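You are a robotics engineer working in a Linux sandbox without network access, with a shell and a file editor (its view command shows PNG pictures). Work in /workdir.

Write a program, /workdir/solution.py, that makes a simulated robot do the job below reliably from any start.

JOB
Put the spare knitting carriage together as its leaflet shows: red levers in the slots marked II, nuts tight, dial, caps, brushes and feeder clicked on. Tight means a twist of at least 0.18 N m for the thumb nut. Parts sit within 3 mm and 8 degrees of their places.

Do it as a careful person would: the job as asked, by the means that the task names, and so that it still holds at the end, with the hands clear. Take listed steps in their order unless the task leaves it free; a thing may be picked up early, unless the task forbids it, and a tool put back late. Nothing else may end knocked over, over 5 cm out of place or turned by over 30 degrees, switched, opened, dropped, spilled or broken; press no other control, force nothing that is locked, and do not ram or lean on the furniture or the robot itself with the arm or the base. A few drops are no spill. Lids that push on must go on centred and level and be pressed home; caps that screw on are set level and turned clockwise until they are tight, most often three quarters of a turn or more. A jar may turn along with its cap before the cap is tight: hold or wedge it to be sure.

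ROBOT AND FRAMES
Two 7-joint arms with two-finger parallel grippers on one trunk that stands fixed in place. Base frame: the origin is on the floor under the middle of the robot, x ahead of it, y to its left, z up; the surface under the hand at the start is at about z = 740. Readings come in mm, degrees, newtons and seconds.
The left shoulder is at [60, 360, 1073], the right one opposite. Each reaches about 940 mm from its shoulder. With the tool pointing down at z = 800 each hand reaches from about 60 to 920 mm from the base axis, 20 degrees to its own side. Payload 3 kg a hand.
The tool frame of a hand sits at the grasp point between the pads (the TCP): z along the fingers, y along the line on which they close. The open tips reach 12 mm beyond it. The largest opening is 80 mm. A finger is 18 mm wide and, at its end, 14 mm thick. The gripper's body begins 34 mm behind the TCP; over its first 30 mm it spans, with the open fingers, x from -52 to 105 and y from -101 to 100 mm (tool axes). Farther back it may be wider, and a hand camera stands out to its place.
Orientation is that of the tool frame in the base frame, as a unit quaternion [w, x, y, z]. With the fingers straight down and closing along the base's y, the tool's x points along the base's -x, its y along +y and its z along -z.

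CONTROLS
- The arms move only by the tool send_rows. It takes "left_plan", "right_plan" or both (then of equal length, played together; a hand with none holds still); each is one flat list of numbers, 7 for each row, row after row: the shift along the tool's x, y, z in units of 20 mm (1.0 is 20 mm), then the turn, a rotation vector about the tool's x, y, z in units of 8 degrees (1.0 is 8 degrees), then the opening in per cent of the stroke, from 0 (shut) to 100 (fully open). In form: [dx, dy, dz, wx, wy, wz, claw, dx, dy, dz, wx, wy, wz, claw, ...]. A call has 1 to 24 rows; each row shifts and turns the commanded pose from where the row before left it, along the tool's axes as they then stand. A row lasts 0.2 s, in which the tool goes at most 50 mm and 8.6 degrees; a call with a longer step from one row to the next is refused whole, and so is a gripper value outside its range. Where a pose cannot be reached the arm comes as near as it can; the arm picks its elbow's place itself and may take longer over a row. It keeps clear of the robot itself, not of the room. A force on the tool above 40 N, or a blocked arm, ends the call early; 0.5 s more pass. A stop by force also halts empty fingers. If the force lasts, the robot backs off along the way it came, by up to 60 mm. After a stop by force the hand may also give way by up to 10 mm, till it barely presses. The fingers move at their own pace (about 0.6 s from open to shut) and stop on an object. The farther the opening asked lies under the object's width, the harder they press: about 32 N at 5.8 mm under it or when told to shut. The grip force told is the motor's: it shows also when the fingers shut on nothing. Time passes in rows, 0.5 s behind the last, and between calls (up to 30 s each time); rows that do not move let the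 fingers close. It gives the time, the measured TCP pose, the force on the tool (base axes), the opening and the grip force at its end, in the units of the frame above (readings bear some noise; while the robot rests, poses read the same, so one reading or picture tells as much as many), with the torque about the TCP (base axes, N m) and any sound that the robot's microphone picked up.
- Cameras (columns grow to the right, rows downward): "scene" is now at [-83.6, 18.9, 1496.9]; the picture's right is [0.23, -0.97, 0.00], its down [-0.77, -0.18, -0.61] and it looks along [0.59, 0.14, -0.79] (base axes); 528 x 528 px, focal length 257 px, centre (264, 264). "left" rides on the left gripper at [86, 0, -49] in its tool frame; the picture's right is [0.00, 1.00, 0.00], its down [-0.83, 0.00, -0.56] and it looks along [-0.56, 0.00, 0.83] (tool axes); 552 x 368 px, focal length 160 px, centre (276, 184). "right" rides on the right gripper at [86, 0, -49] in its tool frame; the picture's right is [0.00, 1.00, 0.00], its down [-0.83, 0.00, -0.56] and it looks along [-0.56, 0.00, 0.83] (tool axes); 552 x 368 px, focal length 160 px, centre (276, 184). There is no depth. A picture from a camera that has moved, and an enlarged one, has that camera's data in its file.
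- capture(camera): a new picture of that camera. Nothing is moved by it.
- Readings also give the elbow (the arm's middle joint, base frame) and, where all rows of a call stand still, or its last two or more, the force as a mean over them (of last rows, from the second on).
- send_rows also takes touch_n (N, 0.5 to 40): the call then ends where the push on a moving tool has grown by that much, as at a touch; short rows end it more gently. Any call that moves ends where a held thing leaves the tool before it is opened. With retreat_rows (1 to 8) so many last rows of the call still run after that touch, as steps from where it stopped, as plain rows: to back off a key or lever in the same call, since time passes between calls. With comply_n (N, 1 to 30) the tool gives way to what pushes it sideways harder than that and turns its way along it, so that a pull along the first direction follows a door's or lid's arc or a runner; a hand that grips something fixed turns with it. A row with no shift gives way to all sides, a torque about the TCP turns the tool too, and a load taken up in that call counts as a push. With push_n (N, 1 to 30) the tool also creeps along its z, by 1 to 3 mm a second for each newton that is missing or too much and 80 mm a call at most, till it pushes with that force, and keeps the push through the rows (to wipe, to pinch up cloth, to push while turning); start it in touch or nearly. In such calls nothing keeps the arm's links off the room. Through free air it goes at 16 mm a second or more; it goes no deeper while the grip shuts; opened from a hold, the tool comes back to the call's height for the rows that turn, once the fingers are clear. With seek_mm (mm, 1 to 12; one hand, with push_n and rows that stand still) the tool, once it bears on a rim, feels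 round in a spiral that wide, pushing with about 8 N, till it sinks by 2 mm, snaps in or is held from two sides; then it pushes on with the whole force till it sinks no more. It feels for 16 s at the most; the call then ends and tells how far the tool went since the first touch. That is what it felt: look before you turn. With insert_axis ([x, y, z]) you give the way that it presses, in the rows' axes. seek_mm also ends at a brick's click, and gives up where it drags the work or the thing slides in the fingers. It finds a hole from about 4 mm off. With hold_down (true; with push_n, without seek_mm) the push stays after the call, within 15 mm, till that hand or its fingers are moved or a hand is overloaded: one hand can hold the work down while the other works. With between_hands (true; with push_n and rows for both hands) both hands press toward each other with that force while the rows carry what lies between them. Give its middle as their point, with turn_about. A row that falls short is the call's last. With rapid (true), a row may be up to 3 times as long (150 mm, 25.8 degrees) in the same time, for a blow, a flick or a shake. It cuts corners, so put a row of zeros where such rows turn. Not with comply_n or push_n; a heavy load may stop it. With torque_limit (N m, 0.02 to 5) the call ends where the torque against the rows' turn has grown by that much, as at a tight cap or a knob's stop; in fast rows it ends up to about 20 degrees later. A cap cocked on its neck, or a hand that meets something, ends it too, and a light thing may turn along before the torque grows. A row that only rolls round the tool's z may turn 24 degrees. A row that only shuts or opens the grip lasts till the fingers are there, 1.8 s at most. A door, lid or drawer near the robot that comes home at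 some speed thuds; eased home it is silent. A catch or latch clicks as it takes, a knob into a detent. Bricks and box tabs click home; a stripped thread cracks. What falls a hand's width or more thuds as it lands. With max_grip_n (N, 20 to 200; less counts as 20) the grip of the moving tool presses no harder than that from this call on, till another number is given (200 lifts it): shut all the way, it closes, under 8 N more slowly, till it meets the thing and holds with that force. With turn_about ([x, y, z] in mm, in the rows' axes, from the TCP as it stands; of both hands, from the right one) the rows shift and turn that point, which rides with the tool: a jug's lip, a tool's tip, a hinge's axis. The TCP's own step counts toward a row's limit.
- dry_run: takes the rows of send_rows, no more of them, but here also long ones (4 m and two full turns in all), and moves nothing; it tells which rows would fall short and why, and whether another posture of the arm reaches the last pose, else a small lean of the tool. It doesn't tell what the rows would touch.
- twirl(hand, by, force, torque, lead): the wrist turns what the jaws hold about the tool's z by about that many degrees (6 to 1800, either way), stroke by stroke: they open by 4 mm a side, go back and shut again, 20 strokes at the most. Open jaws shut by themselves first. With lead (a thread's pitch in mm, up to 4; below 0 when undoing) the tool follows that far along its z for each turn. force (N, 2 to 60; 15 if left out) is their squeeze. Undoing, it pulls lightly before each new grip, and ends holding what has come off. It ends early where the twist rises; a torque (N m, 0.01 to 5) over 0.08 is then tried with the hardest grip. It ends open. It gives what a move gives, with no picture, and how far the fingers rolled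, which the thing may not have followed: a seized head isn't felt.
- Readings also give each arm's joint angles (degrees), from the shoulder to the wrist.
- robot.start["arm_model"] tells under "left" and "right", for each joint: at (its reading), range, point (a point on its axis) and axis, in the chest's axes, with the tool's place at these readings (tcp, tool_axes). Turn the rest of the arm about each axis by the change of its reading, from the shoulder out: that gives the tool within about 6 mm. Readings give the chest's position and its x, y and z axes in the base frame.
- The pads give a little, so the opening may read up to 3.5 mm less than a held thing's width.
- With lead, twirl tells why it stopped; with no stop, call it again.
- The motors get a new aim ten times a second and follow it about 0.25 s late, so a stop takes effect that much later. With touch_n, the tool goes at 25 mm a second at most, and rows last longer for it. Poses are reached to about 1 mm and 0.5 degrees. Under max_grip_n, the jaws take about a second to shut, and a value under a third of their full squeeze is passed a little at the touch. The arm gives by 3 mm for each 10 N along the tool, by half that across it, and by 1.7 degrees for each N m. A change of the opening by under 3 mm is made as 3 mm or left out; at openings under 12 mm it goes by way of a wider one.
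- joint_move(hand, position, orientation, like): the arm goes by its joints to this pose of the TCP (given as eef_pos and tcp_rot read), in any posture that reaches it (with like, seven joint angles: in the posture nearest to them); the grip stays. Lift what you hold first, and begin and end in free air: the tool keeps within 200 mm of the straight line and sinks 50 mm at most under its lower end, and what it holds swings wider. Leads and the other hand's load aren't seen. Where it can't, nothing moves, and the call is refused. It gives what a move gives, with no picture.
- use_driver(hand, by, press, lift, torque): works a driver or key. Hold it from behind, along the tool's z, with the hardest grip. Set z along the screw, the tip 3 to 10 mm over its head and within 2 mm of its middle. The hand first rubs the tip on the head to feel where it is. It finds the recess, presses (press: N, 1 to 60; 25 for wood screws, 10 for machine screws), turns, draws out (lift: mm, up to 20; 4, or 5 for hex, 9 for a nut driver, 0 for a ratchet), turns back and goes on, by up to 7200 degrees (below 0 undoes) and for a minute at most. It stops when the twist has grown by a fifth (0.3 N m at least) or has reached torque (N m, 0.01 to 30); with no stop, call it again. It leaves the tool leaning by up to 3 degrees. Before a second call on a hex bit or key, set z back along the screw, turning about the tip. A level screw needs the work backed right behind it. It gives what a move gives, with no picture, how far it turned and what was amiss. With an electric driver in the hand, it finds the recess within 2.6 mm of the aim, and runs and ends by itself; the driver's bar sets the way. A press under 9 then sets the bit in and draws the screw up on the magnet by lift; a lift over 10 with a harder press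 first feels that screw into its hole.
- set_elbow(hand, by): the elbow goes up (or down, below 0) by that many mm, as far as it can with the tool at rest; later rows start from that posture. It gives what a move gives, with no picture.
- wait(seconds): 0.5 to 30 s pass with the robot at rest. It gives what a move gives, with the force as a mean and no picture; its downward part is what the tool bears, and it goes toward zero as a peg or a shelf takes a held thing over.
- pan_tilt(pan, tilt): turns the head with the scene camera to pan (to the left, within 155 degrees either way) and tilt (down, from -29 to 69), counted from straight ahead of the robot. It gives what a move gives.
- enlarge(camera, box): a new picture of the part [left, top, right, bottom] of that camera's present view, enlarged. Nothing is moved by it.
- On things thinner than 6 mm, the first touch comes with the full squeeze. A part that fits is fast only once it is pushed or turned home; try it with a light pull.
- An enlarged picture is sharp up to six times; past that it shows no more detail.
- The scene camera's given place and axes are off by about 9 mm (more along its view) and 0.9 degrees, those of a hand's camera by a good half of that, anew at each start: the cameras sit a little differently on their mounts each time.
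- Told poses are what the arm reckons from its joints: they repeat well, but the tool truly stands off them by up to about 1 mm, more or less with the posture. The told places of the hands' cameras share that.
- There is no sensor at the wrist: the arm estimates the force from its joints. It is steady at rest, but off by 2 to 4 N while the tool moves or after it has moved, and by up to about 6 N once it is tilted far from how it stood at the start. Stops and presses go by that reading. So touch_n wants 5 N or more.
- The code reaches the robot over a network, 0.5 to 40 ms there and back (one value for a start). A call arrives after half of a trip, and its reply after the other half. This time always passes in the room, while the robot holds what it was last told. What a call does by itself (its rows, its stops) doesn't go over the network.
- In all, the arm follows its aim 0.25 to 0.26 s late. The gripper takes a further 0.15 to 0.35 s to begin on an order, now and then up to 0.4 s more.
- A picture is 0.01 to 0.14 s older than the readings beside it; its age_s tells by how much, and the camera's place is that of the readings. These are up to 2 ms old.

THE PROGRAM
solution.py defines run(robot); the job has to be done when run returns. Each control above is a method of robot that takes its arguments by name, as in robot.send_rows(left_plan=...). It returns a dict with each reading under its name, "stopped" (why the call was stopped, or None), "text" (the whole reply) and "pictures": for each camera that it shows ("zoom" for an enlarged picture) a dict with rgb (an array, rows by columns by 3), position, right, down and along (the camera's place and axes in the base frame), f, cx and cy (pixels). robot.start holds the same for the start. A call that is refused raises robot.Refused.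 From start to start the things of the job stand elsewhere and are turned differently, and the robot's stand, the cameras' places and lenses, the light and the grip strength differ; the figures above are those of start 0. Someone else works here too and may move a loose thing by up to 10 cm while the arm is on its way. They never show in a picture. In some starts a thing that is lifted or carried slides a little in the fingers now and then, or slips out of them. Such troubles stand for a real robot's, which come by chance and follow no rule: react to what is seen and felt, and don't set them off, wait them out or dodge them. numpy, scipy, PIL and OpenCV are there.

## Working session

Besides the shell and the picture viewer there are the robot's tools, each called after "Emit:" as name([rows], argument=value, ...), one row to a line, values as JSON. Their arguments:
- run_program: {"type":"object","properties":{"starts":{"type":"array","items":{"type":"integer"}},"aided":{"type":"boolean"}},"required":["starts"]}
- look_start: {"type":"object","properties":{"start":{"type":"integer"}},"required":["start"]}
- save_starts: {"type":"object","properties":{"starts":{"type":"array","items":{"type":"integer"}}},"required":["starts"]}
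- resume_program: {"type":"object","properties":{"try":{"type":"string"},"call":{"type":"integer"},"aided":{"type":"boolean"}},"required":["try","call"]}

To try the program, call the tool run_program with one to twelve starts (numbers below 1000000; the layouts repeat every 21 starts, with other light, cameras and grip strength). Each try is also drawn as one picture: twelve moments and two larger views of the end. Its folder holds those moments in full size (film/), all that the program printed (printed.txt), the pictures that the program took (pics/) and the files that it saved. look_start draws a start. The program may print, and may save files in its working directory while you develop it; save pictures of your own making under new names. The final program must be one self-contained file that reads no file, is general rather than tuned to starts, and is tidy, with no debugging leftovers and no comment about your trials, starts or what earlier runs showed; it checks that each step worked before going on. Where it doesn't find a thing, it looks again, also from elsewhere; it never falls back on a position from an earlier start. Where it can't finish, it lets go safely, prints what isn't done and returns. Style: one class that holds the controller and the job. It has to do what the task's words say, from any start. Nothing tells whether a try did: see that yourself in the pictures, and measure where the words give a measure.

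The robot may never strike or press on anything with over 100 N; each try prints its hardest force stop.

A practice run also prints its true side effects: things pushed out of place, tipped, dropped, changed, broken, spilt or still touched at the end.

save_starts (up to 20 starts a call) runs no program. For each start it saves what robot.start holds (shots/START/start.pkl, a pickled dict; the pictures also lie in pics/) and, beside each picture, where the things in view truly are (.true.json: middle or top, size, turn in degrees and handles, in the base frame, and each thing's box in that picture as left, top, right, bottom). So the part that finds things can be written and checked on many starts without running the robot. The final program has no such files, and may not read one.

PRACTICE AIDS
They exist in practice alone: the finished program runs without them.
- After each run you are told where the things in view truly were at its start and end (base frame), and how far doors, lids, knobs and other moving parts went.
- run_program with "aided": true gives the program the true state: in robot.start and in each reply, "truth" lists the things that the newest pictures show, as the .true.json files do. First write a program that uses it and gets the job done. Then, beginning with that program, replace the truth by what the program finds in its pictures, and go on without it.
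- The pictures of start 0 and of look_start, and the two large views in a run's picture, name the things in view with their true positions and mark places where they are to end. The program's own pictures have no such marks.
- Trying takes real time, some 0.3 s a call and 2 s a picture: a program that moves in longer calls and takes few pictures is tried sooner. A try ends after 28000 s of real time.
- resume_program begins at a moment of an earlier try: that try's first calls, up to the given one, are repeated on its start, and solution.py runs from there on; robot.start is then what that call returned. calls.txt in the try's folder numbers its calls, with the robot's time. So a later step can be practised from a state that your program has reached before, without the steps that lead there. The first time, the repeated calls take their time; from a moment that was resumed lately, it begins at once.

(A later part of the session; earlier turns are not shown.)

View /tmp/m.png

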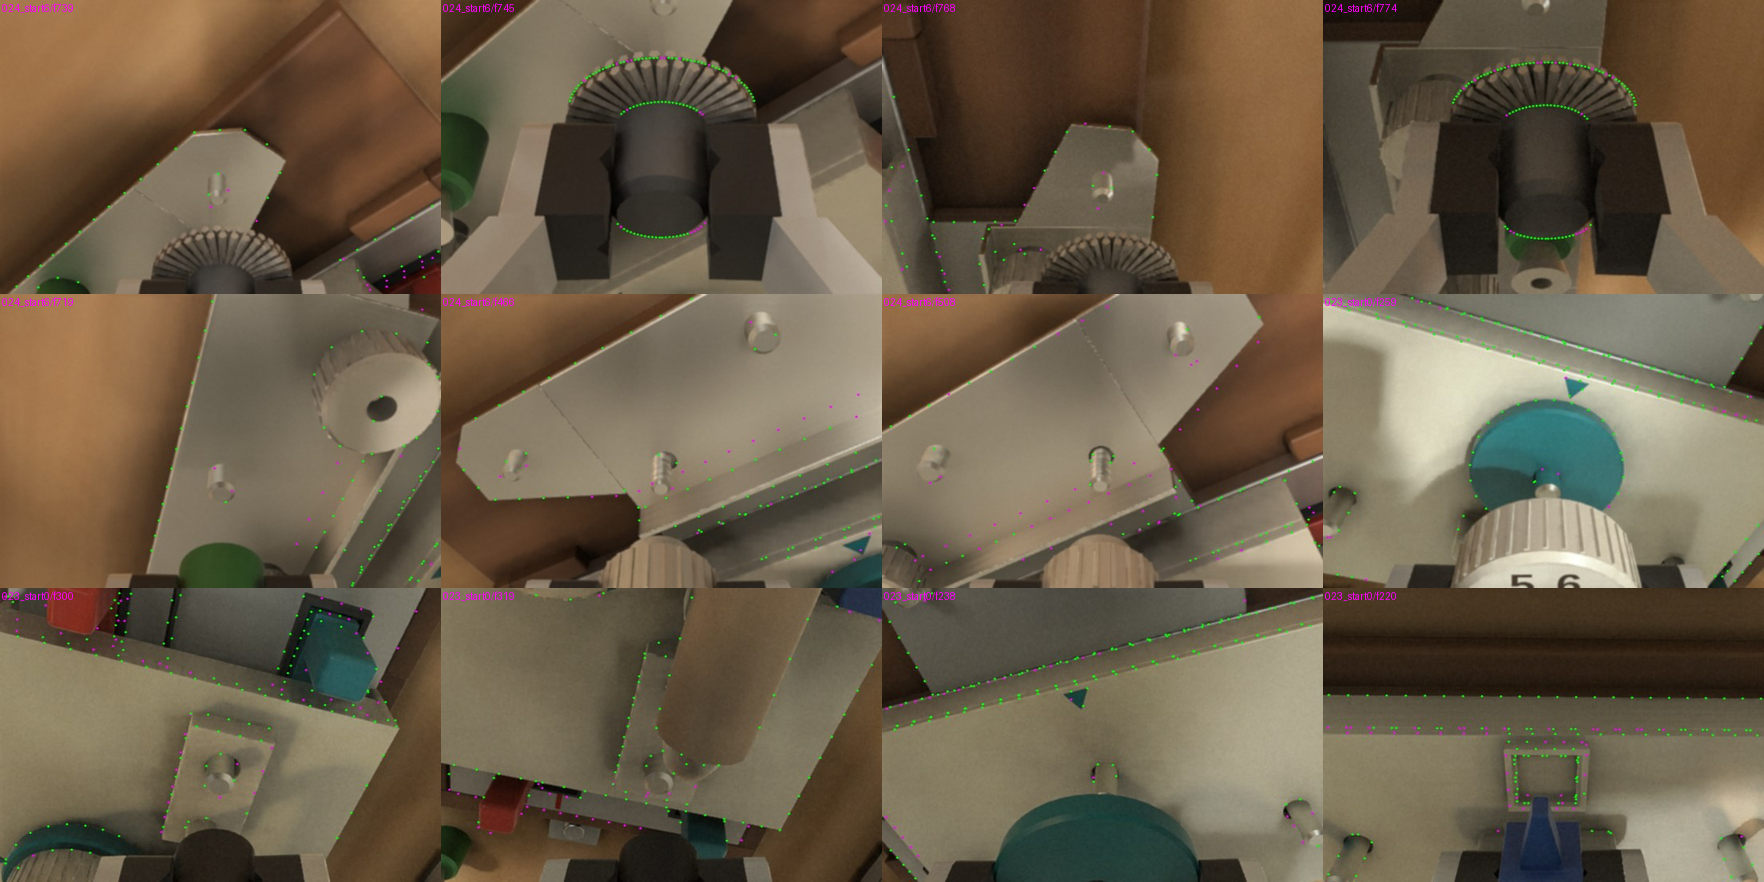

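```bash
cd /workdir && wc -l src/* && cat src/a_geom.py src/b_vision.py
```

```text
   208 src/a_geom.py
   234 src/b_vision.py
   382 src/c_things.py
   501 src/d_job.py
   538 src/e_job.py
   113 src/z_dev.py
  1976 total
import collections
import contextlib
import functools
import itertools

import cv2
import numpy as np
from scipy.spatial import ConvexHull
from scipy.spatial.transform import Rotation


# ---------------------------------------------------------------- poses (4 x 4 matrices, mm and degrees)

def pose(position=(0, 0, 0), turn=(0, 0, 0)):
    """A pose from a position and a rotation vector."""
    T = np.eye(4)
    T[:3, :3] = Rotation.from_rotvec(turn, degrees=True).as_matrix()
    T[:3, 3] = position
    return T


def flat(x, y, z=0.0, yaw=0.0):
    return pose((x, y, z), (0, 0, yaw))


def inv(T):
    out = np.eye(4)
    out[:3, :3] = T[:3, :3].T
    out[:3, 3] = -T[:3, :3].T @ T[:3, 3]
    return out


def apply(T, points):
    return np.asarray(points, float) @ T[:3, :3].T + T[:3, 3]


def turn_of(T):
    return Rotation.from_matrix(T[:3, :3]).as_rotvec(degrees=True)


def yaw_of(T):
    return float(np.degrees(np.arctan2(-T[0, 1], T[1, 1])))


def tilt_of(T):
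    return float(np.degrees(np.arccos(np.clip(T[2, 2], -1, 1))))


def wrap(angle):
    return (angle + 180.0) % 360.0 - 180.0


def unit(v):
    v = np.asarray(v, float)
    return v / np.maximum(np.linalg.norm(v, axis=-1, keepdims=True), 1e-9)


def lifted(T, dz):
    return pose((0, 0, dz)) @ T


def nudged(T, change):
    """T shifted by the first three numbers and turned about its origin by the last three, in its parent's axes."""
    out = pose(turn=change[3:6]) @ T
    out[:3, 3] = T[:3, 3] + change[:3]
    return out


def turned_about(point, turn):
    return pose(point, turn) @ pose(-np.asarray(point, float))


def between(A, B, share):
    step = inv(A) @ B
    return A @ pose(share * step[:3, 3], share * turn_of(step))


def distance(A, B):
    return float(np.linalg.norm(A[:3, 3] - B[:3, 3]))


def angle_between(A, B):
    return float(np.degrees(np.arccos(np.clip(((A[:3, :3] * B[:3, :3]).sum() - 1) / 2, -1, 1))))


# ---------------------------------------------------------------- shapes

def rect(x0, x1, y0, y1):
    return np.array([[x0, y0], [x1, y0], [x1, y1], [x0, y1]], float)


def circle(radius, x=0.0, y=0.0, sides=36):
    a = np.arange(sides) * 2 * np.pi / sides
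    return np.stack([x + radius * np.cos(a), y + radius * np.sin(a)], 1)


def grown(outline, by):
    """A counter-clockwise outline with all its sides moved outward."""
    along = unit(np.roll(outline, -1, 0) - outline)
    out = np.stack([along[:, 1], -along[:, 0]], 1)
    before = np.roll(out, 1, 0)
    return outline + by * (out + before) / (1 + (out * before).sum(1, keepdims=True))


def ring(outline, z):
    return np.column_stack([outline, np.full(len(outline), float(z))])


def loft(rings, creases=True, solid=True, polarity=0):
    """A surface through a stack of rings: its edges, and its faces if it is a convex solid.

    Edges show where they form the contour; sharp ones also as creases. A polarity of 1 says that the
    surface is darker than what lies beside it.
    """
    rings = np.asarray(rings, float)
    nxt = np.roll(rings, -1, 1)
    side = unit(np.cross(nxt[1:] - rings[:-1], rings[1:] - nxt[:-1]))
    axis = unit(np.cross(rings[0, 1] - rings[0, 0], rings[0, 2] - rings[0, 1]))
    cap = np.broadcast_to(axis, side[:1].shape)
    top = cap if solid else -cap
    a = np.concatenate([rings, rings[:-1]]).reshape(-1, 3)
    b = np.concatenate([nxt, rings[1:]]).reshape(-1, 3)
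    n1 = np.concatenate([-cap, side, np.roll(side, 1, 1)]).reshape(-1, 3)
    n2 = np.concatenate([side, top, side]).reshape(-1, 3)
    solids = []
    if solid:
        normals = np.concatenate([side.reshape(-1, 3), [-axis, axis]])
        points = np.concatenate([rings[:-1].reshape(-1, 3), [rings[0, 0], rings[-1, 0]]])
        solids = [dict(normals=normals, offsets=(normals * points).sum(1), corners=rings.reshape(-1, 3))]
    return dict(a=a, b=b, n1=n1, n2=n2, sharp=creases & ((n1 * n2).sum(1) < 0.85),
                polarity=np.full(len(a), polarity), solids=solids)


def prism(outline, z0, z1, **style):
    return loft([ring(outline, z0), ring(outline, z1)], **style)


def block(outline, z0, z1, bevel, **style):
    """A prism with rounded-off edges."""
    edge = unit(np.roll(outline, -1, 0) - outline)
    cut, inner = (np.stack([corners - by * np.roll(edge, 1, 0), corners + by * edge], 1).reshape(-1, 2)
                  for corners, by in ((outline, bevel), (grown(outline, -0.8 * bevel), bevel / 2)))
    return loft([ring(inner, z0), ring(cut, z0 + bevel), ring(cut, z1 - bevel), ring(inner, z1)],
                **{'creases': False, **style})


def lathe(profile, x=0.0, y=0.0, sides=36, **style):
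    return loft([ring(circle(r, x, y, sides), z) for r, z in profile], **style)


def rim(inner, width, z0, z1, lead=0.01, depth=0.01, **style):
    """The wall round a pocket, with a lead-in at its inner edge."""
    outer = grown(inner, width)
    return loft([ring(outer, z0), ring(outer, z1), ring(grown(inner, lead), z1), ring(inner, z1 - depth),
                 ring(inner, z0)], solid=False, **style)


def mark(outline, z):
    """A line on a level face, such as the mouth of a hole."""
    a = ring(outline, z)
    up = np.tile([0.0, 0.0, 1.0], (len(a), 1))
    return dict(a=a, b=np.roll(a, -1, 0), n1=up, n2=up, sharp=np.ones(len(a), bool),
                polarity=np.zeros(len(a), int), solids=[])


def join(*shapes):
    out = {key: np.concatenate([s[key] for s in shapes]) for key in shapes[0] if key != 'solids'}
    out['solids'] = [solid for s in shapes for solid in s['solids']]
    return out


def moved(shape, T):
    R = T[:3, :3]
    solids = [dict(normals=s['normals'] @ R.T, offsets=s['offsets'] + s['normals'] @ R.T @ T[:3, 3],
                   corners=apply(T, s['corners'])) for s in shape['solids']]
    return dict(shape, a=apply(T, shape['a']), b=apply(T, shape['b']), n1=shape['n1'] @ R.T,
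                n2=shape['n2'] @ R.T, solids=solids)


def hidden(points, eye, solids, margin):
    """Which points have one of the solids, grown by the margin, between them and the eye."""
    out = np.zeros(len(points), bool)
    for solid in solids:
        start = points @ solid['normals'].T - solid['offsets'] - margin
        end = solid['normals'] @ eye - solid['offsets'] - margin
        with np.errstate(divide='ignore', invalid='ignore'):
            cross = start / (start - end)
        enter = np.where(start > 0, np.where(end < 0, cross, 2.0), 0.0).max(1)
        leave = np.where((start <= 0) & (end > 0), cross, 1.0).min(1)
        out |= enter < leave
    return out


def visible_edges(shape, eye, count):
    """Up to count points on the edges that the eye sees, as edge numbers and fractions, and which are contour."""
    a, b = shape['a'], shape['b']
    front1 = ((eye - a) * shape['n1']).sum(1) > 0
    front2 = ((eye - a) * shape['n2']).sum(1) > 0
    contour = front1 != front2
    edges = np.flatnonzero(contour | (shape['sharp'] & front1))
    seen_length = np.linalg.norm(np.cross(b[edges] - a[edges], unit(eye - a[edges])), axis=1)
    ends = np.cumsum(seen_length)
    at = (np.arange(count) + 0.5) * ends[-1] / count
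    k = np.searchsorted(ends, at)
    edges, fraction = edges[k], 1 - (ends[k] - at) / seen_length[k]
    points = a[edges] + fraction[:, None] * (b[edges] - a[edges])
    keep = ~hidden(points + 0.3 * unit(eye - points), eye, shape['solids'], -0.03)
    return edges[keep], fraction[keep], contour[edges[keep]]


# ---------------------------------------------------------------- pictures

# Brightness and two colour differences, in which shadows change little.
TONE = np.array([[0.333, 0.333, 0.333], [1.2, -1.2, 0.0], [0.6, 0.6, -1.2]], np.float32)
DIRECTIONS = 12
# Colours against the wood's: red over green, green over blue, and a quarter of the brightness (all logarithmic).
COLOURS = [('wood', (-0.02, -0.03, 0.03)), ('wood', (0.04, 0.03, -0.2)), ('pale', (-0.22, -0.28, 0.1)),
           ('pale', (-0.22, -0.28, -0.04)), ('pale or black', (-0.2, -0.28, -0.18)), ('black', (-0.1, -0.18, -0.33)),
           ('red', (0.68, -0.13, -0.15)), ('orange', (0.36, 0.42, -0.08)), ('yellow', (-0.03, 0.68, -0.03)),
           ('teal', (-0.88, -0.39, -0.1)), ('blue', (-0.54, -0.78, -0.08)), ('green', (-0.7, 0.2, -0.12))]


def make_view(picture, hand, wood=None):
    """A hand camera's picture with its lens and told pose; screens are solids (camera frame) that block its view."""
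    told = pose(picture['position'])
    told[:3, :3] = Rotation.from_matrix(np.column_stack([picture[k] for k in ('right', 'down', 'along')])).as_matrix()
    return dict(rgb=cv2.GaussianBlur(np.asarray(picture['rgb'], np.float32), (0, 0), 0.8), f=picture['f'],
                centre=np.array([picture['cx'], picture['cy']], float), told=told, turn=np.eye(4), hand=hand,
                wood=wood, screens=[])


def project(view, points):
    """Pixels of points that are given in the camera's frame."""
    return points[..., :2] / np.maximum(points[..., 2:], 1.0) * view['f'] + view['centre']


def pixels_at(image, uv):
    uv = (uv - 0.5).astype(np.float32)
    return cv2.remap(image, uv[..., 0], uv[..., 1], cv2.INTER_LINEAR, borderMode=cv2.BORDER_REPLICATE)


def in_picture(view, uv, border=3):
    height, width = view['rgb'].shape[:2]
    return (uv > border).all(-1) & (uv < [width - border, height - border]).all(-1)


def edge_samples(view, shape, T, count):
    """About count points on the edges that a shape at T (camera frame) shows, with their image normals."""
    eye = inv(T)[:3, 3]
    edges, fraction, contour = visible_edges(shape, eye, count)
    along = shape['b'][edges] - shape['a'][edges]
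    points = shape['a'][edges] + fraction[:, None] * along
    seen = apply(T, points)
    uv = project(view, seen)
    tangent = unit(project(view, apply(T, points + 0.05 * unit(along))) - uv)
    normal = np.stack([tangent[:, 1], -tangent[:, 0]], 1)
    outward = project(view, apply(T, points + 0.05 * (shape['n1'][edges] + shape['n2'][edges]))) - uv
    normal *= np.where((outward * normal).sum(1) < 0, -1, 1)[:, None]
    samples = dict(points=points, uv=uv, normal=normal, contour=contour, polarity=shape['polarity'][edges] * contour,
                   shown=(seen[:, 2] > 15) & in_picture(view, uv), scale=view['f'] / np.maximum(seen[:, 2], 15))
    free = ~hidden(seen, np.zeros(3), view['screens'], 0.6)
    return {key: value[free] for key, value in samples.items()}


def match_edges(view, shape, T, reach, count):
    """The shape's edge points, each with the picture's edge that lies within reach (mm) along its normal."""
    samples = edge_samples(view, shape, T, count)
    match = {key: value[samples['shown']] for key, value in samples.items()}
    if len(match['uv']) == 0:
        return dict(match, found=match['uv'], strength=match['scale'])
    uv, normal = match['uv'], match['normal']
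    reach = max(2.0, reach * np.median(match['scale']))
    step = 0.5 if reach <= 6 else 1.0
    offsets = step * np.arange(-np.ceil(reach / step) - 2, np.ceil(reach / step) + 3)
    line = uv[:, None] + offsets[None, :, None] * normal[:, None]
    tangent = np.stack([-normal[:, 1], normal[:, 0]], 1)[:, None]
    profile = sum(pixels_at(view['rgb'], line + k * tangent) for k in (-2, -1, 0, 1, 2)) / 5
    profile = (profile / (profile.mean(1, keepdims=True) + 40)) @ TONE.T
    slope = (profile[:, 2:] - profile[:, :-2]) / (2 * step)
    strength = np.linalg.norm(slope, axis=2)
    strength[match['polarity'][:, None] * slope[..., 0] < 0] = 0
    middle, offsets = strength[:, 1:-1], offsets[2:-2]
    peak = (middle >= strength[:, :-2]) & (middle > strength[:, 2:])
    k = (peak * np.sqrt(middle) * np.exp(-0.75 * (offsets / reach) ** 2)).argmax(1)
    rows = np.arange(len(uv))
    before, best, after = strength[rows, k], strength[rows, k + 1], strength[rows, k + 2]
    shift = np.clip(0.5 * (before - after) / np.minimum(before - 2 * best + after, -1e-9), -1, 1)
    return dict(match, found=uv + (offsets[k] + step * shift)[:, None] * normal, strength=best * peak[rows, k])


def fit_edges(views, shape, poses_of, sigma, reaches, count=250, first=None):
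    """Moves a shape's edges onto those of the pictures.

    poses_of(x) gives the shape's pose in each camera's frame, and x is expected within sigma of zero. The first
    edges may be sought from other poses. Returns x and, for each picture, the share of the edge points that it
    confirms.
    """
    sigma = np.append(sigma, 0.08)      # the last unknown is how much all contours seem grown
    x = np.zeros(len(sigma))

    def misses(x):
        return np.concatenate([((m['found'] - project(v, apply(T, m['points']))) * m['normal']).sum(1) / m['scale']
                               - x[-1] * m['contour'] for v, T, m in zip(views, poses_of(x[:-1]), matches)])

    for reach in reaches:
        matches = [match_edges(v, shape, T, reach, count) for v, T in zip(views, first or poses_of(x[:-1]))]
        strength = np.concatenate([m['strength'] for m in matches])
        noise = np.hypot(0.12, 0.4 / np.concatenate([m['scale'] for m in matches]))
        crowd = np.concatenate([np.full(len(m['scale']), max(len(m['scale']), 100)) for m in matches])
        trust = np.clip(strength / 0.04, 0, 1) * (strength > 0.008) * 30 / crowd / noise ** 2
        miss = misses(x)
        slope = np.stack([(miss - misses(x + 0.01 * e)) / 0.01 for e in np.eye(len(x))], 1)
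        step = np.zeros(len(x))
        for widen in (100 if first else 3, 2, 1.5, 1, 1, 1, 1):
            weight = trust / (1 + ((miss - slope @ step) / (widen * np.maximum(noise, reach / 5))) ** 2)
            step = np.linalg.solve(slope.T @ (weight[:, None] * slope) + np.diag(sigma ** -2),
                                   slope.T @ (weight * miss) - x / sigma ** 2)
        x, first = x + step, None
    confirmed = (abs(miss - slope @ step) < 2.2 * noise) & (strength > 0.012)
    ends = np.cumsum([len(m['scale']) for m in matches])[:-1]
    return x[:-1], [part.sum() / max(len(part), 30) for part in np.split(confirmed, ends)]


def edge_maps(view, spread):
    """For each direction, how clearly the picture has such an edge within spread pixels."""
    key = ('edges', spread)
    if key not in view:
        tone = np.log(view['rgb'] + 40) @ TONE.T
        gx, gy = (cv2.Sobel(tone, cv2.CV_32F, *order, scale=0.125) for order in ((1, 0), (0, 1)))
        straight, oblique = (gx * gx - gy * gy).sum(2), 2 * (gx * gy).sum(2)
        strength = np.clip(np.hypot(straight, oblique) ** 0.5 / 0.03 - 0.25, 0, 1)
        angle = 0.5 * np.arctan2(oblique, straight)
        disc = cv2.getStructuringElement(cv2.MORPH_ELLIPSE, (2 * spread + 1, 2 * spread + 1))
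        maps = [strength * np.cos(angle - k * np.pi / DIRECTIONS) ** 20 for k in range(DIRECTIONS)]
        view[key] = np.stack([cv2.blur(cv2.dilate(m.astype(np.float32), disc), (spread + 1 | 1,) * 2) for m in maps])
    return view[key]


def colour_mask(view, colour):
    """Which pixels have this colour, judged against the table's wood as that camera sees it."""
    if 'colours' not in view:
        log = np.log(view['rgb'] + 8) - view['wood']
        tint = np.stack([log[..., 0] - log[..., 1], log[..., 1] - log[..., 2], 0.25 * log.mean(2)], -1)
        view['colours'] = np.argmin([((tint - np.float32(c)) ** 2).sum(2) for _, c in COLOURS], 0)
    if colour not in view:
        view[colour] = np.float32([colour in name for name, _ in COLOURS])[view['colours']]
    return view[colour]


def wood_of(pictures):
    """The table's colour (logarithmic) in pictures that show mostly table."""
    log = np.log(np.concatenate([np.reshape(p, (-1, 3))[::7] for p in pictures]) + 8.0)
    return np.median(log[(log[:, 0] - log[:, 2] > 0.42) & (log[:, 0] - log[:, 1] < 0.6)], 0).astype(np.float32)


def score_shifts(view, camera, shape, T, shifts, step, mask):
    """How well the picture shows a shape at T, moved by each of the shifts (step mm apart).

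    Edges count, and so does a contour with the mask's colour inside and not outside.
    """
    local = inv(camera) @ T
    samples = edge_samples(view, shape, local, 80)
    scale = view['f'] / np.linalg.norm(local[:3, 3])
    maps = edge_maps(view, int(np.clip(round(0.5 * step * scale - 0.7), 0, 12)))
    normal, contour = samples['normal'], samples['contour']
    direction = np.round(np.arctan2(normal[:, 1], normal[:, 0]) * DIRECTIONS / np.pi).astype(int) % DIRECTIONS
    seen, moves = apply(local, samples['points']), shifts @ camera[:3, :3]
    across = normal * (0.5 * step * scale + 1.5)

    def look_up(image, uv, *layer):
        inside = in_picture(view, uv)
        u, v = np.moveaxis((uv * inside[..., None]).astype(int), -1, 0)
        return np.where(inside, image[(*layer, v, u)], 0.25).mean(1)

    def tint(moves, chosen, side):
        return look_up(mask, project(view, seen[chosen] + moves[:, None]) + side * across[chosen])

    contour, scores = np.flatnonzero(contour), np.zeros(len(shifts))
    if len(contour) < 8:
        return scores
    if mask is None:
        return look_up(maps, project(view, seen + moves[:, None]), direction)
    likely = tint(moves, contour[::max(1, len(contour) // 10)], -1) > (0.26 if len(shifts) > 30 else -1)
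    scores[likely] = (0.6 * look_up(maps, project(view, seen + moves[likely, None]), direction)
                      + 0.4 * (tint(moves[likely], contour, -1) - tint(moves[likely], contour, 1)))
    return scores


def lattice(xs, ys, zs):
    return np.stack(np.meshgrid(xs, ys, zs), -1).reshape(-1, 3).astype(float)


def grid_within(radius, step):
    """Level shifts on a grid, up to a radius."""
    line = step * np.arange(-(radius // step), radius // step + 1)
    shifts = lattice(line, line, [0])
    return shifts[np.linalg.norm(shifts, axis=1) <= radius]


def search_shape(view, camera, shape, colour, places, step, attitudes, most=1):
    """The likeliest poses of a shape, as (score, pose), among the places (step mm apart) and attitudes."""
    mask = colour_mask(view, colour) if colour else None
    size = np.ptp(shape['a'], axis=0).max()
    seen = apply(inv(camera), places + (0, 0, apply(attitudes[0], shape['a'])[:, 2].mean()))
    uv = project(view, seen)
    keep = in_picture(view, uv) & (seen[:, 2] > 15)
    if colour and keep.any():
        window = int(size * view['f'] / np.median(seen[keep, 2])) | 1
        keep[keep] = cv2.blur(mask, (window, window))[tuple(uv[keep].astype(int).T[::-1])] > 0.05
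    places = places[keep]
    scores, chosen = np.zeros(len(places)), np.zeros(len(places), int)
    cells = np.floor(places[:, :2] / (0.3 * (camera[2, 3] - places[:, 2:]))) @ (1, 1000)
    for cell in np.unique(cells):
        group = np.flatnonzero(cells == cell)
        middle = places[group].mean(0)
        table = np.array([score_shifts(view, camera, shape, pose(middle) @ attitude, places[group] - middle, step, mask)
                          for attitude in attitudes])
        scores[group], chosen[group] = table.max(0), table.argmax(0)
    best = []
    while len(best) < most and len(scores) and scores.max() > 0.2:
        k = scores.argmax()
        best.append((scores[k], pose(places[k]) @ attitudes[chosen[k]]))
        scores[np.linalg.norm(places - places[k], axis=1) < 0.4 * size] = 0
    return best


def seen_from_above(views, area, height):
    """Pictures taken from one place, joined into that of a camera looking straight down with a pixel to the mm."""
    told = views[0]['told']
    above = np.array([[0, 1, 0], [1, 0, 0], [0, 0, -1.0]])
    turn = np.eye(4)
    turn[:3, :3] = told[:3, :3].T @ above
    (x0, x1), (y0, y1) = area
    f, centre = told[2, 3] - height, (told[1, 3] - y0, told[0, 3] - x0)
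    u, v = np.meshgrid(np.arange(y1 - y0) + 0.5 - centre[0], np.arange(x1 - x0) + 0.5 - centre[1])
    rays = apply(turn, np.stack([u, v, np.full(u.shape, f)], -1))
    rgb = np.zeros(u.shape + (3,), np.float32) + np.exp(views[0]['wood']) - 8
    for view in sorted(views, key=lambda view: view['f']):
        uv = project(view, rays)
        inside = in_picture(view, uv, 1)
        rgb[inside] = pixels_at(view['rgb'], uv)[inside]
    return dict(views[0], rgb=rgb, f=f, centre=np.array(centre), turn=turn, screens=[])
```

```bash
cd /workdir && cat src/c_things.py
```

```text
# ---------------------------------------------------------------- the kit (each part: origin on its underside)

def trapezoid(x0, half0, x1, half1, y=0.0):
    return np.array([[x0, y - half0], [x1, y - half1], [x1, y + half1], [x0, y + half0]], float)


def turned_part(radius, z0, z1, chamfer, x=0.0, y=0.0, **style):
    return lathe([(radius, z0), (radius, z1 - chamfer), (radius - chamfer, z1)], x, y, creases=False, **style)


def base_shape():
    """The carriage's base plate: origin at the foot of the centre post, x to the rear, y to the left."""
    def pocket(inner, wall):
        return rim(inner, wall, 0, 3.9, 1.1, 1.3, creases=False, polarity=1)

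    shapes = [mark(rect(-36, 84, -125.7, 125.7), 0), mark(rect(-94, -36, -60, 60), -1), turned_part(4, 0, 41, 1),
              pocket(trapezoid(40.4, 10.3, 67.7, 29.2), 2.95)]
    for side in (1, -1):
        ends = sorted((65.4 * side, 110.6 * side))
        shapes += [pocket(trapezoid(-20.55, 19.9, 8.65, 9.45, 36 * side), 2.95), pocket(rect(-15.1, -2.9, *ends), 2),
                   pocket(rect(-0.1, 12.1, *ends), 2), pocket(rect(52.4, 67.6, *ends), 2.9),
                   turned_part(4, 0, 41, 1, 36, 68 * side), turned_part(3, 0, 14.5, 1, -71, 43 * side)]
    return join(*shapes)


def lever_shape(width):
    half = width / 2
    return join(block(rect(-half, half, -22, 22), 0, 5.6, 0.6), block(rect(-half, half, 9, 21), 5.6, 32, 1.2))


def cover_shape():
    return join(prism(rect(-36, 84, -90, 90), 20.5, 23.3), prism(rect(-36, -33, -90, 90), 0, 20.5),
                prism(rect(81, 84, -90, 90), 0, 20.5), block(rect(30, 44, -24, 24), 23.3, 38, 2),
                rim(rect(59.4, 78.6, -9.6, 9.6), 2.5, 23.3, 27), mark(trapezoid(-34, 3.9, -27.3, 0.1), 23.3),
                *[mark(circle(4.7, x, y), 23.3) for x, y in ((0, 0), (36, 68), (36, -68))])


def handle_shape():
    shapes = [moved(lathe([(8.8, -31), (8.8, 31)], sides=24, creases=False), pose((0, 0, 43.6), (-90, 0, 0)))]
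    for side in (1, -1):
        shapes += [prism(rect(-12, 12, *sorted((34 * side, 80 * side))), 0, 7.3), mark(circle(4.8, 0, 68 * side), 7.3),
                   lathe([(5.2, 7.3), (5.2, 32)], 0, 42 * side, creases=False)]
    return join(*shapes)


def sinker_shape():
    half = np.array([[6, 60], [-15.3, 101.2], [-32, 98.8], [-40.8, 88]])
    plain = dict(creases=False)
    return join(prism(np.concatenate([half, half[::-1] * [1, -1]]), 0, 2, **plain),
                prism(rect(1, 15, -60, 60), 0, 2, **plain), prism(rect(13, 15, -60, 60), 2, 14, **plain),
                *[mark(circle(3.7, 0, y), 2) for y in (43, -43)],
                *[turned_part(2.9, 2, 12.5, 0.8, x, y) for x, y in ((-24, 81), (-26, 0), (-24, -81))])


def grip(x, y, yaw, width, face, tips=None, skew=0):
    """A way to hold a part: where, the hand's yaw, the width between the pads and the heights that they may touch.

    Tips is the fingertips' height for fitting the part; without it the grip only serves for fetching, for which
    the hand may also be askew by so many degrees. Without either, it only serves for a part that has fallen over.
    """
    return [dict(at=(x, y), yaw=yaw + turn, width=width, face=face, tips=tips, skew=skew) for turn in (0, 180)]


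def round_grip(width, face, tips):
    return grip(0, 0, 0, width, face, tips)[:1] + grip(0, 0, ROUND / 2, width, face)[:1]


def points_on(shape, gap=5.0):
    """Points along all of a shape's edges."""
    points = np.concatenate([np.linspace(a, b, int(np.linalg.norm(b - a) / gap) + 2) for a, b in zip(shape['a'], shape['b'])])
    return points[np.unique(np.round(points / 2), axis=0, return_index=True)[1]]


def kind(shape, colour, grips, spin=360):
    """A kind of part. It looks the same when turned by spin degrees."""
    return dict(shape=shape, colour=colour, grips=grips, spin=spin, size=np.ptp(shape['a'], axis=0).max(),
                middle=(shape['a'].min(0) + shape['a'].max(0)) / 2, cloud=points_on(shape))


ROUND = 15
KINDS = {
    'stitch cam': kind(block(trapezoid(-14, 19, 14, 9), 0, 15, 0.65), 'orange',
                       grip(0, 0, 90, 28, (2, 15), 6, 24) + grip(-11, 0, 0, 37.5, (2, 15), None, 8)),
    'raising cam': kind(block(trapezoid(-13, 28, 13, 10), 0, 15, 0.5), 'yellow',
                        grip(0, 0, 90, 26, (2, 15), 6, 24) + grip(-11, 0, 0, 55, (2, 15), None, 8)),
    'hold lever': kind(lever_shape(11), 'red',
                       grip(0, 15, 0, 12, (12, 31), 17, 40) + grip(0, 15, 90, 11, (12, 31), 17, 40)),
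    'slip lever': kind(lever_shape(14), 'teal',
                       grip(0, 15, 0, 12, (12, 31), 17, 40) + grip(0, 15, 90, 14, (12, 31), 17, 40)),
    'cover': kind(cover_shape(), 'pale', grip(37, 0, 0, 48, (25.5, 38), 25.5) + grip(37, 0, 90, 14, (28.5, 38), 28.5)),
    'tripper': kind(join(block(rect(-9, 9, -9, 9), 0, 18, 0.6),
                         prism(trapezoid(9, 4.8, 25, 1.5), 9.1, 14.9, creases=False)), 'blue',
                    grip(0, 0, 0, 18, (2, 18), 6, 32) + grip(8, 0, 90, 34, (3, 13), None, 8)),
    'ring': kind(join(turned_part(26, 0, 8, 0.9), mark(circle(4.5), 8)), 'teal', round_grip(52, (1.5, 8), 1.8), ROUND),
    'dial': kind(turned_part(22, 0, 17, 1.3), 'pale', round_grip(44, (2, 17), 5), ROUND),
    'handle': kind(handle_shape(), 'pale', grip(0, 0, 90, 17.6, (31, 52), 34.6, 24)[:1]
                   + grip(0, 42, 0, 10.4, (10, 30), None, None), 180),
    'cap': kind(turned_part(9, 0, 16, 1.35, polarity=1), 'black', round_grip(18, (2, 16), 4), ROUND),
    'sinker plate': kind(sinker_shape(), 'pale', grip(-26, 0, 0, 5.8, (3.2, 12), 3.2) + grip(-26, 0, 45, 5.8, (3.2, 12))
                         + grip(-26, 0, -45, 5.8, (3.2, 12))),
    'nut': kind(join(lathe([(8.05, 0), (8.05, 6.85)], creases=False), turned_part(13, 6.85, 20, 1),
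                     mark(circle(3.3), 20)), 'pale', round_grip(26, (4, 20), 11), ROUND),
    'feeder': kind(join(turned_part(10, 0, 18, 1.15), lathe([(4.46, 18), (8.1, 27)]), mark(circle(2.8), 27)),
                   'green', round_grip(20, (2, 18), 5), ROUND),
    'brush': kind(join(lathe([(16, 1.3), (16, 4)], creases=False), turned_part(8, 4, 19, 1.25)), 'pale',
                  round_grip(16, (6, 19), 6), ROUND),
}
BASE = base_shape()
BASE_HEIGHT = 22.0
LEAFLET = moved(prism(rect(0, 296, -214, 214), -1, 0, creases=False), pose(turn=(0, -62, 0)))
LEAFLET_FOOT = moved(prism(rect(0, 140, -214, 214), -1, 0, creases=False), pose(turn=(0, -62, 0)))
LEAFLET_FOOT.update({key: LEAFLET_FOOT[key][np.minimum(LEAFLET_FOOT['a'], LEAFLET_FOOT['b'])[:, 2] < 50]
                     for key in LEAFLET_FOOT if key != 'solids'})
# What the hands keep clear of: the base on its board, the wall behind it, and the leaflet with its box.
WALL = 353
BOARD = prism(rect(-106, 96, -138, 138), -BASE_HEIGHT, -1)
BASE_BULK = join(BASE, BOARD, prism(rect(-22, 70, -114, 114), 0, 4), prism(rect(-48, 97, -139, 139), -BASE_HEIGHT, 0),
                 prism(rect(0, 28, -168, 168), -BASE_HEIGHT, -12), prism(rect(WALL, 600, -1100, 1100), 0, 900))
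LEAFLET_BULK = join(*[prism(rect(x, 230, -216, 216), 0, (x + 3) * np.tan(np.radians(62))) for x in range(-2, 140, 3)])
# Left of the base stand the sinker plate's wooden rest and, beyond this many mm, another kit.
REST_ZONE, REST_HEIGHT = ring(rect(-240, -90, 70, 420), 0), 12
OTHER_KIT = 520


@functools.cache
def resting(name):
    """The poses in which a part can lie on a level surface with its middle over the origin, upright first."""
    part = KINDS[name]
    faces = ConvexHull(part['shape']['a'] - part['middle']).equations
    feet = -faces[:, 3:] * faces[:, :3]
    stable = faces[((feet @ faces[:, :3].T + faces[:, 3]).max(1) < 0.03) & (-faces[:, 3] < 2 * part['middle'][2])]
    downs, poses = [], []
    for *down, depth in [(0, 0, -1, -part['middle'][2]), *sorted(stable.tolist(), key=lambda face: -face[3])]:
        if all(np.dot(down, other) < 0.9 for other in downs):
            downs += [apply(flat(0, 0, 0, yaw), down) for yaw in range(0, 360, part['spin'])]
            turn = unit(np.cross(down, (0, 0, -1)) + (1e-6, 0, 0)) * np.degrees(np.arccos(np.clip(-down[2], -1, 1)))
            poses.append(pose((0, 0, -depth), turn) @ pose(-part['middle']))
    return poses


@functools.cache
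def attitudes(name, fallen=False, leaning=False):
    """Poses to try for a part over the origin: upright at any yaw, also fallen over, also leaning on something."""
    part, poses = KINDS[name], []
    gap, lean = (15, 28) if part['size'] < 100 else (6, 12)
    leans = [(0, 0)] + list(circle(lean, sides=6)) * leaning
    for T, (x, y) in itertools.product(resting(name)[:None if fallen else 1], leans):
        T = turned_about(apply(T, part['middle']), (x, y, 0)) @ T
        span = part['spin'] if abs(T[2, 2]) > 0.999 else 360
        if part['spin'] != ROUND or all(abs(tilt_of(T) - tilt_of(other)) > 10 for other in poses):
            poses += [flat(0, 0, 0, yaw) @ T for yaw in range(0, span, gap)]
    return poses


def middle_of(thing):
    return apply(thing['pose'], KINDS[thing['kind']]['middle'])


def cloud_of(thing):
    return apply(thing['pose'], KINDS[thing['kind']]['cloud'])


def solids_of(things):
    return [solid for thing in things for solid in moved(KINDS[thing['kind']]['shape'], thing['pose'])['solids']]


def footprint(thing):
    return cv2.convexHull(cloud_of(thing)[:, :2].astype(np.float32))


def misplacement(name, T, goal):
    """How far a part at T is from its goal, as a share of the 3 mm and 8 degrees that are allowed."""
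    spin = KINDS[name]['spin']
    turn = min(angle_between(T @ flat(0, 0, 0, yaw), goal) for yaw in range(0, 360, 2 if spin == ROUND else spin))
    return max(distance(T, goal) / 3, turn / 8)


def overlap(one, other):
    """Whether two things, as they were seen, would take up the same place."""
    return cv2.intersectConvexConvex(footprint(one), footprint(other))[0] > 60


def leaflet_steps(slot):
    """The leaflet's steps, given the x of the slots marked II.

    Each has a part and its place on the base or on an earlier part, and the height above that place at which the
    part first meets its guides. A nut's place is the top of its thread.
    """
    def step(name, on, x, y, z, yaw, entry, how='lay'):
        return dict(kind=name, on=on, place=flat(x, y, z, yaw), entry=entry, how=how)

    return [step('stitch cam', 'base', -6, 36, 0, 0, 4), step('stitch cam', 'base', -6, -36, 0, 0, 4),
            step('raising cam', 'base', 54, 0, 0, 180, 4),
            step('hold lever', 'base', slot, 88, 0, 0, 4), step('hold lever', 'base', slot, -88, 0, 180, 4),
            step('slip lever', 'base', 60, 88, 0, 0, 4), step('slip lever', 'base', 60, -88, 0, 180, 4),
            step('cover', 'base', 0, 0, 0, 0, 21),
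            step('tripper', 'cover', 69, 0, 24, 0, 4), step('ring', 'base', 0, 0, 24, 0, 18),
            step('dial', 'base', 0, 0, 32, 0, 10, 'click'),
            step('handle', 'base', 36, 0, 24, 0, 18),
            step('cap', 'base', 36, 68, 32, 0, 10, 'click'), step('cap', 'base', 36, -68, 32, 0, 10, 'click'),
            step('sinker plate', 'base', -71, 0, 0, 0, 15),
            step('nut', 'base', -71, -43, 8, 0, 7, 'screw'), step('nut', 'base', -71, 43, 8, 0, 7, 'screw'),
            step('feeder', 'sinker plate', -26, 0, 2, 0, 11, 'click'),
            step('brush', 'sinker plate', -24, 81, 2, 0, 11, 'click'),
            step('brush', 'sinker plate', -24, -81, 2, 0, 11, 'click')]


SLOTS = (-9, 6)     # x of the two slots for a hold lever
THREAD = 6.0        # how far a nut runs down its stud, a mm to the turn
NUT_TIPS = 15.5     # how high over the base the fingertips stay on a nut, to clear the sinker plate's flange
NUT_CLEAR, NUT_LIGHT = 33.0, 21.0       # openings at which the fingers pass round a nut, and hold it lightly
TIGHT = 0.22        # N m; 0.18 are asked for, and the reading is noisy


# ---------------------------------------------------------------- the robot's hands

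HANDS = ('left', 'right')
DOWN = np.diag([-1.0, 1.0, -1.0, 1.0])
WRIST_MIDDLE = {'left': -45, 'right': 45}
WRIST = np.array([(x, y, z) for x, z in circle(56, -88, -207, 12) for y in range(-100, 101, 20)])


def hand_pose(position, yaw, pitch=0.0):
    """Fingers down; at yaw 0 they close along y and the camera is on the near side. Pitch raises the camera."""
    return pose(position, (0, 0, yaw)) @ pose(turn=(0, pitch, 0)) @ DOWN


def hand_pieces(opening):
    """The gripper in its tool frame, as stacks of (outline, z); the camera's own housing comes last."""
    pieces = []
    for side in (1, -1):
        def section(half_x, inner, outer, z):
            return rect(-half_x, half_x, *sorted((side * (opening / 2 + inner), side * (opening / 2 + outer)))), z
        pieces += [[section(9, 0, 15, -6.5), section(9, 0, 15, 12)],
                   [section(10.5, 7, 26, -22), section(9, 9, 16, -6.5)],
                   [section(11, 7, 26, -35), section(10.5, 7, 26, -22)]]
    return pieces + [[(rect(-24, 24, -101, 101), -55), (rect(-15, 15, -101, 101), -34.5)],
                     [(rect(-31, 31, -101, 101), -115), (rect(-24, 24, -101, 101), -55)],
                     [(rect(-54, -24, -17, 17), -88), (rect(-54, -24, -17, 17), -48)],
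                     [(circle(95, sides=12), -200), (circle(95, sides=12), -118)],
                     [(rect(24, 112, -17, 17), -115), (rect(72, 112, -17, 17), -48)]]


@functools.cache
def hand_shape(opening):
    """What of the gripper can hide things from its camera."""
    return join(*[loft([ring(*level) for level in piece]) for piece in hand_pieces(opening)[:7]])


@functools.cache
def hand_cloud(opening):
    """Points all over the gripper, closest on the fingers."""
    points = []
    for (top, z0), (bottom, z1) in hand_pieces(opening):
        gap = 3.0 if z1 > -30 else 7.0 if z1 > -100 else 20.0
        low = ring(bottom, z1)
        outlines = [ring(top, z0) * t + low * (1 - t) for t in np.linspace(0, 1, int((z1 - z0) / gap) + 2)]
        outlines += [low.mean(0) * t + low * (1 - t) for t in np.linspace(0, 1, int(np.ptp(bottom, 0).min() / gap) + 2)]
        for outline in outlines:
            for a, b in zip(outline, np.roll(outline, -1, 0)):
                points.append(np.linspace(a, b, int(np.linalg.norm(b - a) / gap) + 1, endpoint=False))
    return np.concatenate(points)


def shoulder(hand):
    return np.array([60.0, 360.0 if hand == 'left' else -360.0, 1073.0])


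def arm_posture(hand, T):
    """With the arm in one plane and its tool at T: the mm it could still stretch, and its wrist's bend and roll."""
    x, y, z = T[:3, :3].T @ (T[:3, 3] - shoulder(hand))
    out, down = np.hypot(x, y) - 88, z - 207
    span = np.hypot(out, down)
    forearm = np.arctan2(down, out) + np.arccos(min((span ** 2 + 392.8 ** 2 - 326.6 ** 2) / (2 * 392.8 * span), 1))
    return 719.4 - span, 77.9 - np.degrees(forearm), wrap(np.degrees(np.arctan2(-y, -x)) - WRIST_MIDDLE[hand])


def spare_reach(hand, T):
    return arm_posture(hand, T)[0]


def wrist_cloud(hand, T):
    """Points (tool frame) on the arm's wrist, which stands off the tool's axis toward the shoulder."""
    x, y = unit((T[:3, :3].T @ (T[:3, 3] - shoulder(hand)))[:2])
    return WRIST @ np.array([[x, y, 0], [-y, x, 0], [0, 0, 1]])


def wrist_roll(hand, T):
    """The hand's roll, counted from the middle of the wrist's range, and its lean as a level rotation vector."""
    x, y, z, w = Rotation.from_matrix((T @ DOWN)[:3, :3]).as_quat()
    yaw = np.degrees(2 * np.arctan2(z, w))
    return wrap(yaw - middle_yaw(hand, T[:3, 3])), turn_of(T @ DOWN @ flat(0, 0, 0, -yaw))


def middle_yaw(hand, position):
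    way = position - shoulder(hand)
    return np.degrees(np.arctan2(way[1], way[0])) + WRIST_MIDDLE[hand]


def rolls(angle, opening):
    """Rows that bring the fingers to an opening and then roll the tool by an angle."""
    count, rest = int(np.ceil(abs(angle) / 23.5)), [[0, 0, 0, 0, 0, 0, opening / 0.8]]
    return rest + [[0, 0, 0, 0, 0, angle / count / 8, opening / 0.8] for _ in range(count)] + rest


def slid(held, change):
    """A held part's pose in the tool's frame, shifted and turned about the middle of the pads."""
    return pose(change[:3]) @ turned_about((0, 0, 5), change[3:]) @ held


RELEASE = 8.0       # by how much the fingers open to let a fitted part go
# The hand's pitch as it takes a fallen part and as it sets it down.
TURNINGS = [pair[::order] for pair in ((-28, 48), (-22, 44), (-12, 48), (-28, 30)) for order in (1, -1)]


@functools.cache
def holds(name, fetching):
    """The ways to have the hand on an upright part, cheapest first; hold is the tool's pose in the part's frame.

    A part that is only fetched may be held low, with the hand leaning far and not square to its faces.
    """
    out = []
    for way in KINDS[name]['grips']:
        if way['skew'] is None:
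            continue
        if fetching:
            angles = itertools.product((0, 15, -15, 28, -28, 37, 44, 50), (0, 7, -7, 14, -14, 21, -21),
                                       np.arange(-way['skew'], way['skew'] + 1, 8))
        else:
            pitches = () if way['tips'] is None else (0,) if name == 'nut' else (0, 8, -8, 16, -16)
            angles = [(pitch, 0, 0) for pitch in pitches]
        for pitch, roll, skew in angles:
            T = flat(0, 0, 0, way['yaw'] + skew) @ pose(turn=(roll, 0, 0)) @ hand_pose((0, 0, 0), 0, pitch)
            opening = way['width'] + 14 + 0.2 * abs(skew) + 0.2 * abs(roll)
            tips = apply(T, ring(rect(-9, 9, -way['width'] / 2, way['width'] / 2), 12))[:, 2]
            outer = apply(T, ring(rect(-9, 9, -opening / 2 - 15, opening / 2 + 15), 12))[:, 2]
            z = max((way['face'][0] if fetching else way['tips']) - tips.min(), 1.5 - outer.min())
            if z + max(tips[:2].min(), tips[2:].min()) < way['face'][1] - 6 or not roll:
                pad = apply(T, (0, 0, 3 if abs(pitch) < 20 else 6))
                cost = ((0.3 if fetching else 0.9) * abs(pitch) + 0.4 * abs(skew)
                        + (0.4 if name == 'handle' else 1.2) * abs(roll)
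                        + 6 * (way['tips'] is None and KINDS[name]['spin'] != ROUND) * (1 + 2 * (name == 'handle')))
                hold = pose((*(way['at'] - pad[:2]), z)) @ T
                out.append(dict(hold=hold, width=way['width'], opening=opening, cost=cost, rest=np.eye(4),
                                spin=KINDS[name]['spin']))
                out[-1]['angles'] = pitch, roll, skew  #DEV
                if fetching and not roll and abs(pitch) < 20 and abs(skew) < 10:
                    high = max(0, way['face'][1] - way['face'][0] - 5)
                    out += [dict(out[-1], hold=lifted(hold, up) @ pose((aside, 0, 0)), opening=opening - 7,
                                 cost=cost + 10 + abs(aside)) for up in (0, high) for aside in (0, 5, -5)]
    return sorted(out, key=lambda way: way['cost'])


def turning_holds(name, T):
    """Ways to hold a part that has fallen over at T, so as to set it down nearer upright: at rest over the origin."""
    part, out = KINDS[name], []
    for way, spin, (take, put) in itertools.product(part['grips'], range(0, 360, part['spin']), TURNINGS):
        frame = flat(0, 0, 0, spin) @ flat(*way['at'], 0, way['yaw'])
        up = (T @ frame)[2, :3]
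        lean = np.degrees(np.arctan2(-up[0], up[2]))
        if abs(up[1]) > (0.135 if part['spin'] == ROUND else 0.3) or (abs(lean) < 150 and lean * (put - take) > 0):
            continue
        left = 0 if abs(put - take) > abs(lean) else wrap(lean + put - take)
        if part['spin'] == ROUND and way is not part['grips'][0] or abs(lean) > 150 and abs(up[1]) > 0.1:
            continue
        rest = pose(turn=(0, left, 0)) @ inv(frame)
        rest[2, 3] -= apply(rest, part['cloud'])[:, 2].min()
        lying = lifted(T, -apply(T, part['cloud'])[:, 2].min())
        hand, opening = hand_pose((0, 0, 0), 0, take - lean), way['width'] + 14
        places = lattice(np.arange(-15, 15.1), [0], np.arange(way['face'][0] - 10, way['face'][1] + 15))
        tips = apply(hand, ring(rect(-9, 9, -opening / 2 - 15, opening / 2 + 15), 12)) + places[:, None]
        clear = np.minimum(*(apply(P @ frame, tips)[..., 2].min(1) for P in (lying, rest))) > 1.3
        x, _, z = np.moveaxis((lattice([0], [0], np.arange(*way['face'])) - places[:, None]) @ hand[:3, :3], -1, 0)
        depth = np.clip(np.minimum(9 - abs(x), 9 - abs(z - 3)), 0, 4).sum(1) * clear
        if depth.max() > 8:
            out.append(dict(hold=frame @ pose(places[depth.argmax()]) @ hand, width=way['width'], opening=opening,
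                            rest=rest, spin=360,
                            cost=20 + 0.5 * abs(left - 90 * np.sign(left) * (abs(lean) > 150)) + 60 / depth.max()))
            out[-1]['angles'] = take, put, left, depth.max()  #DEV
    return out
```

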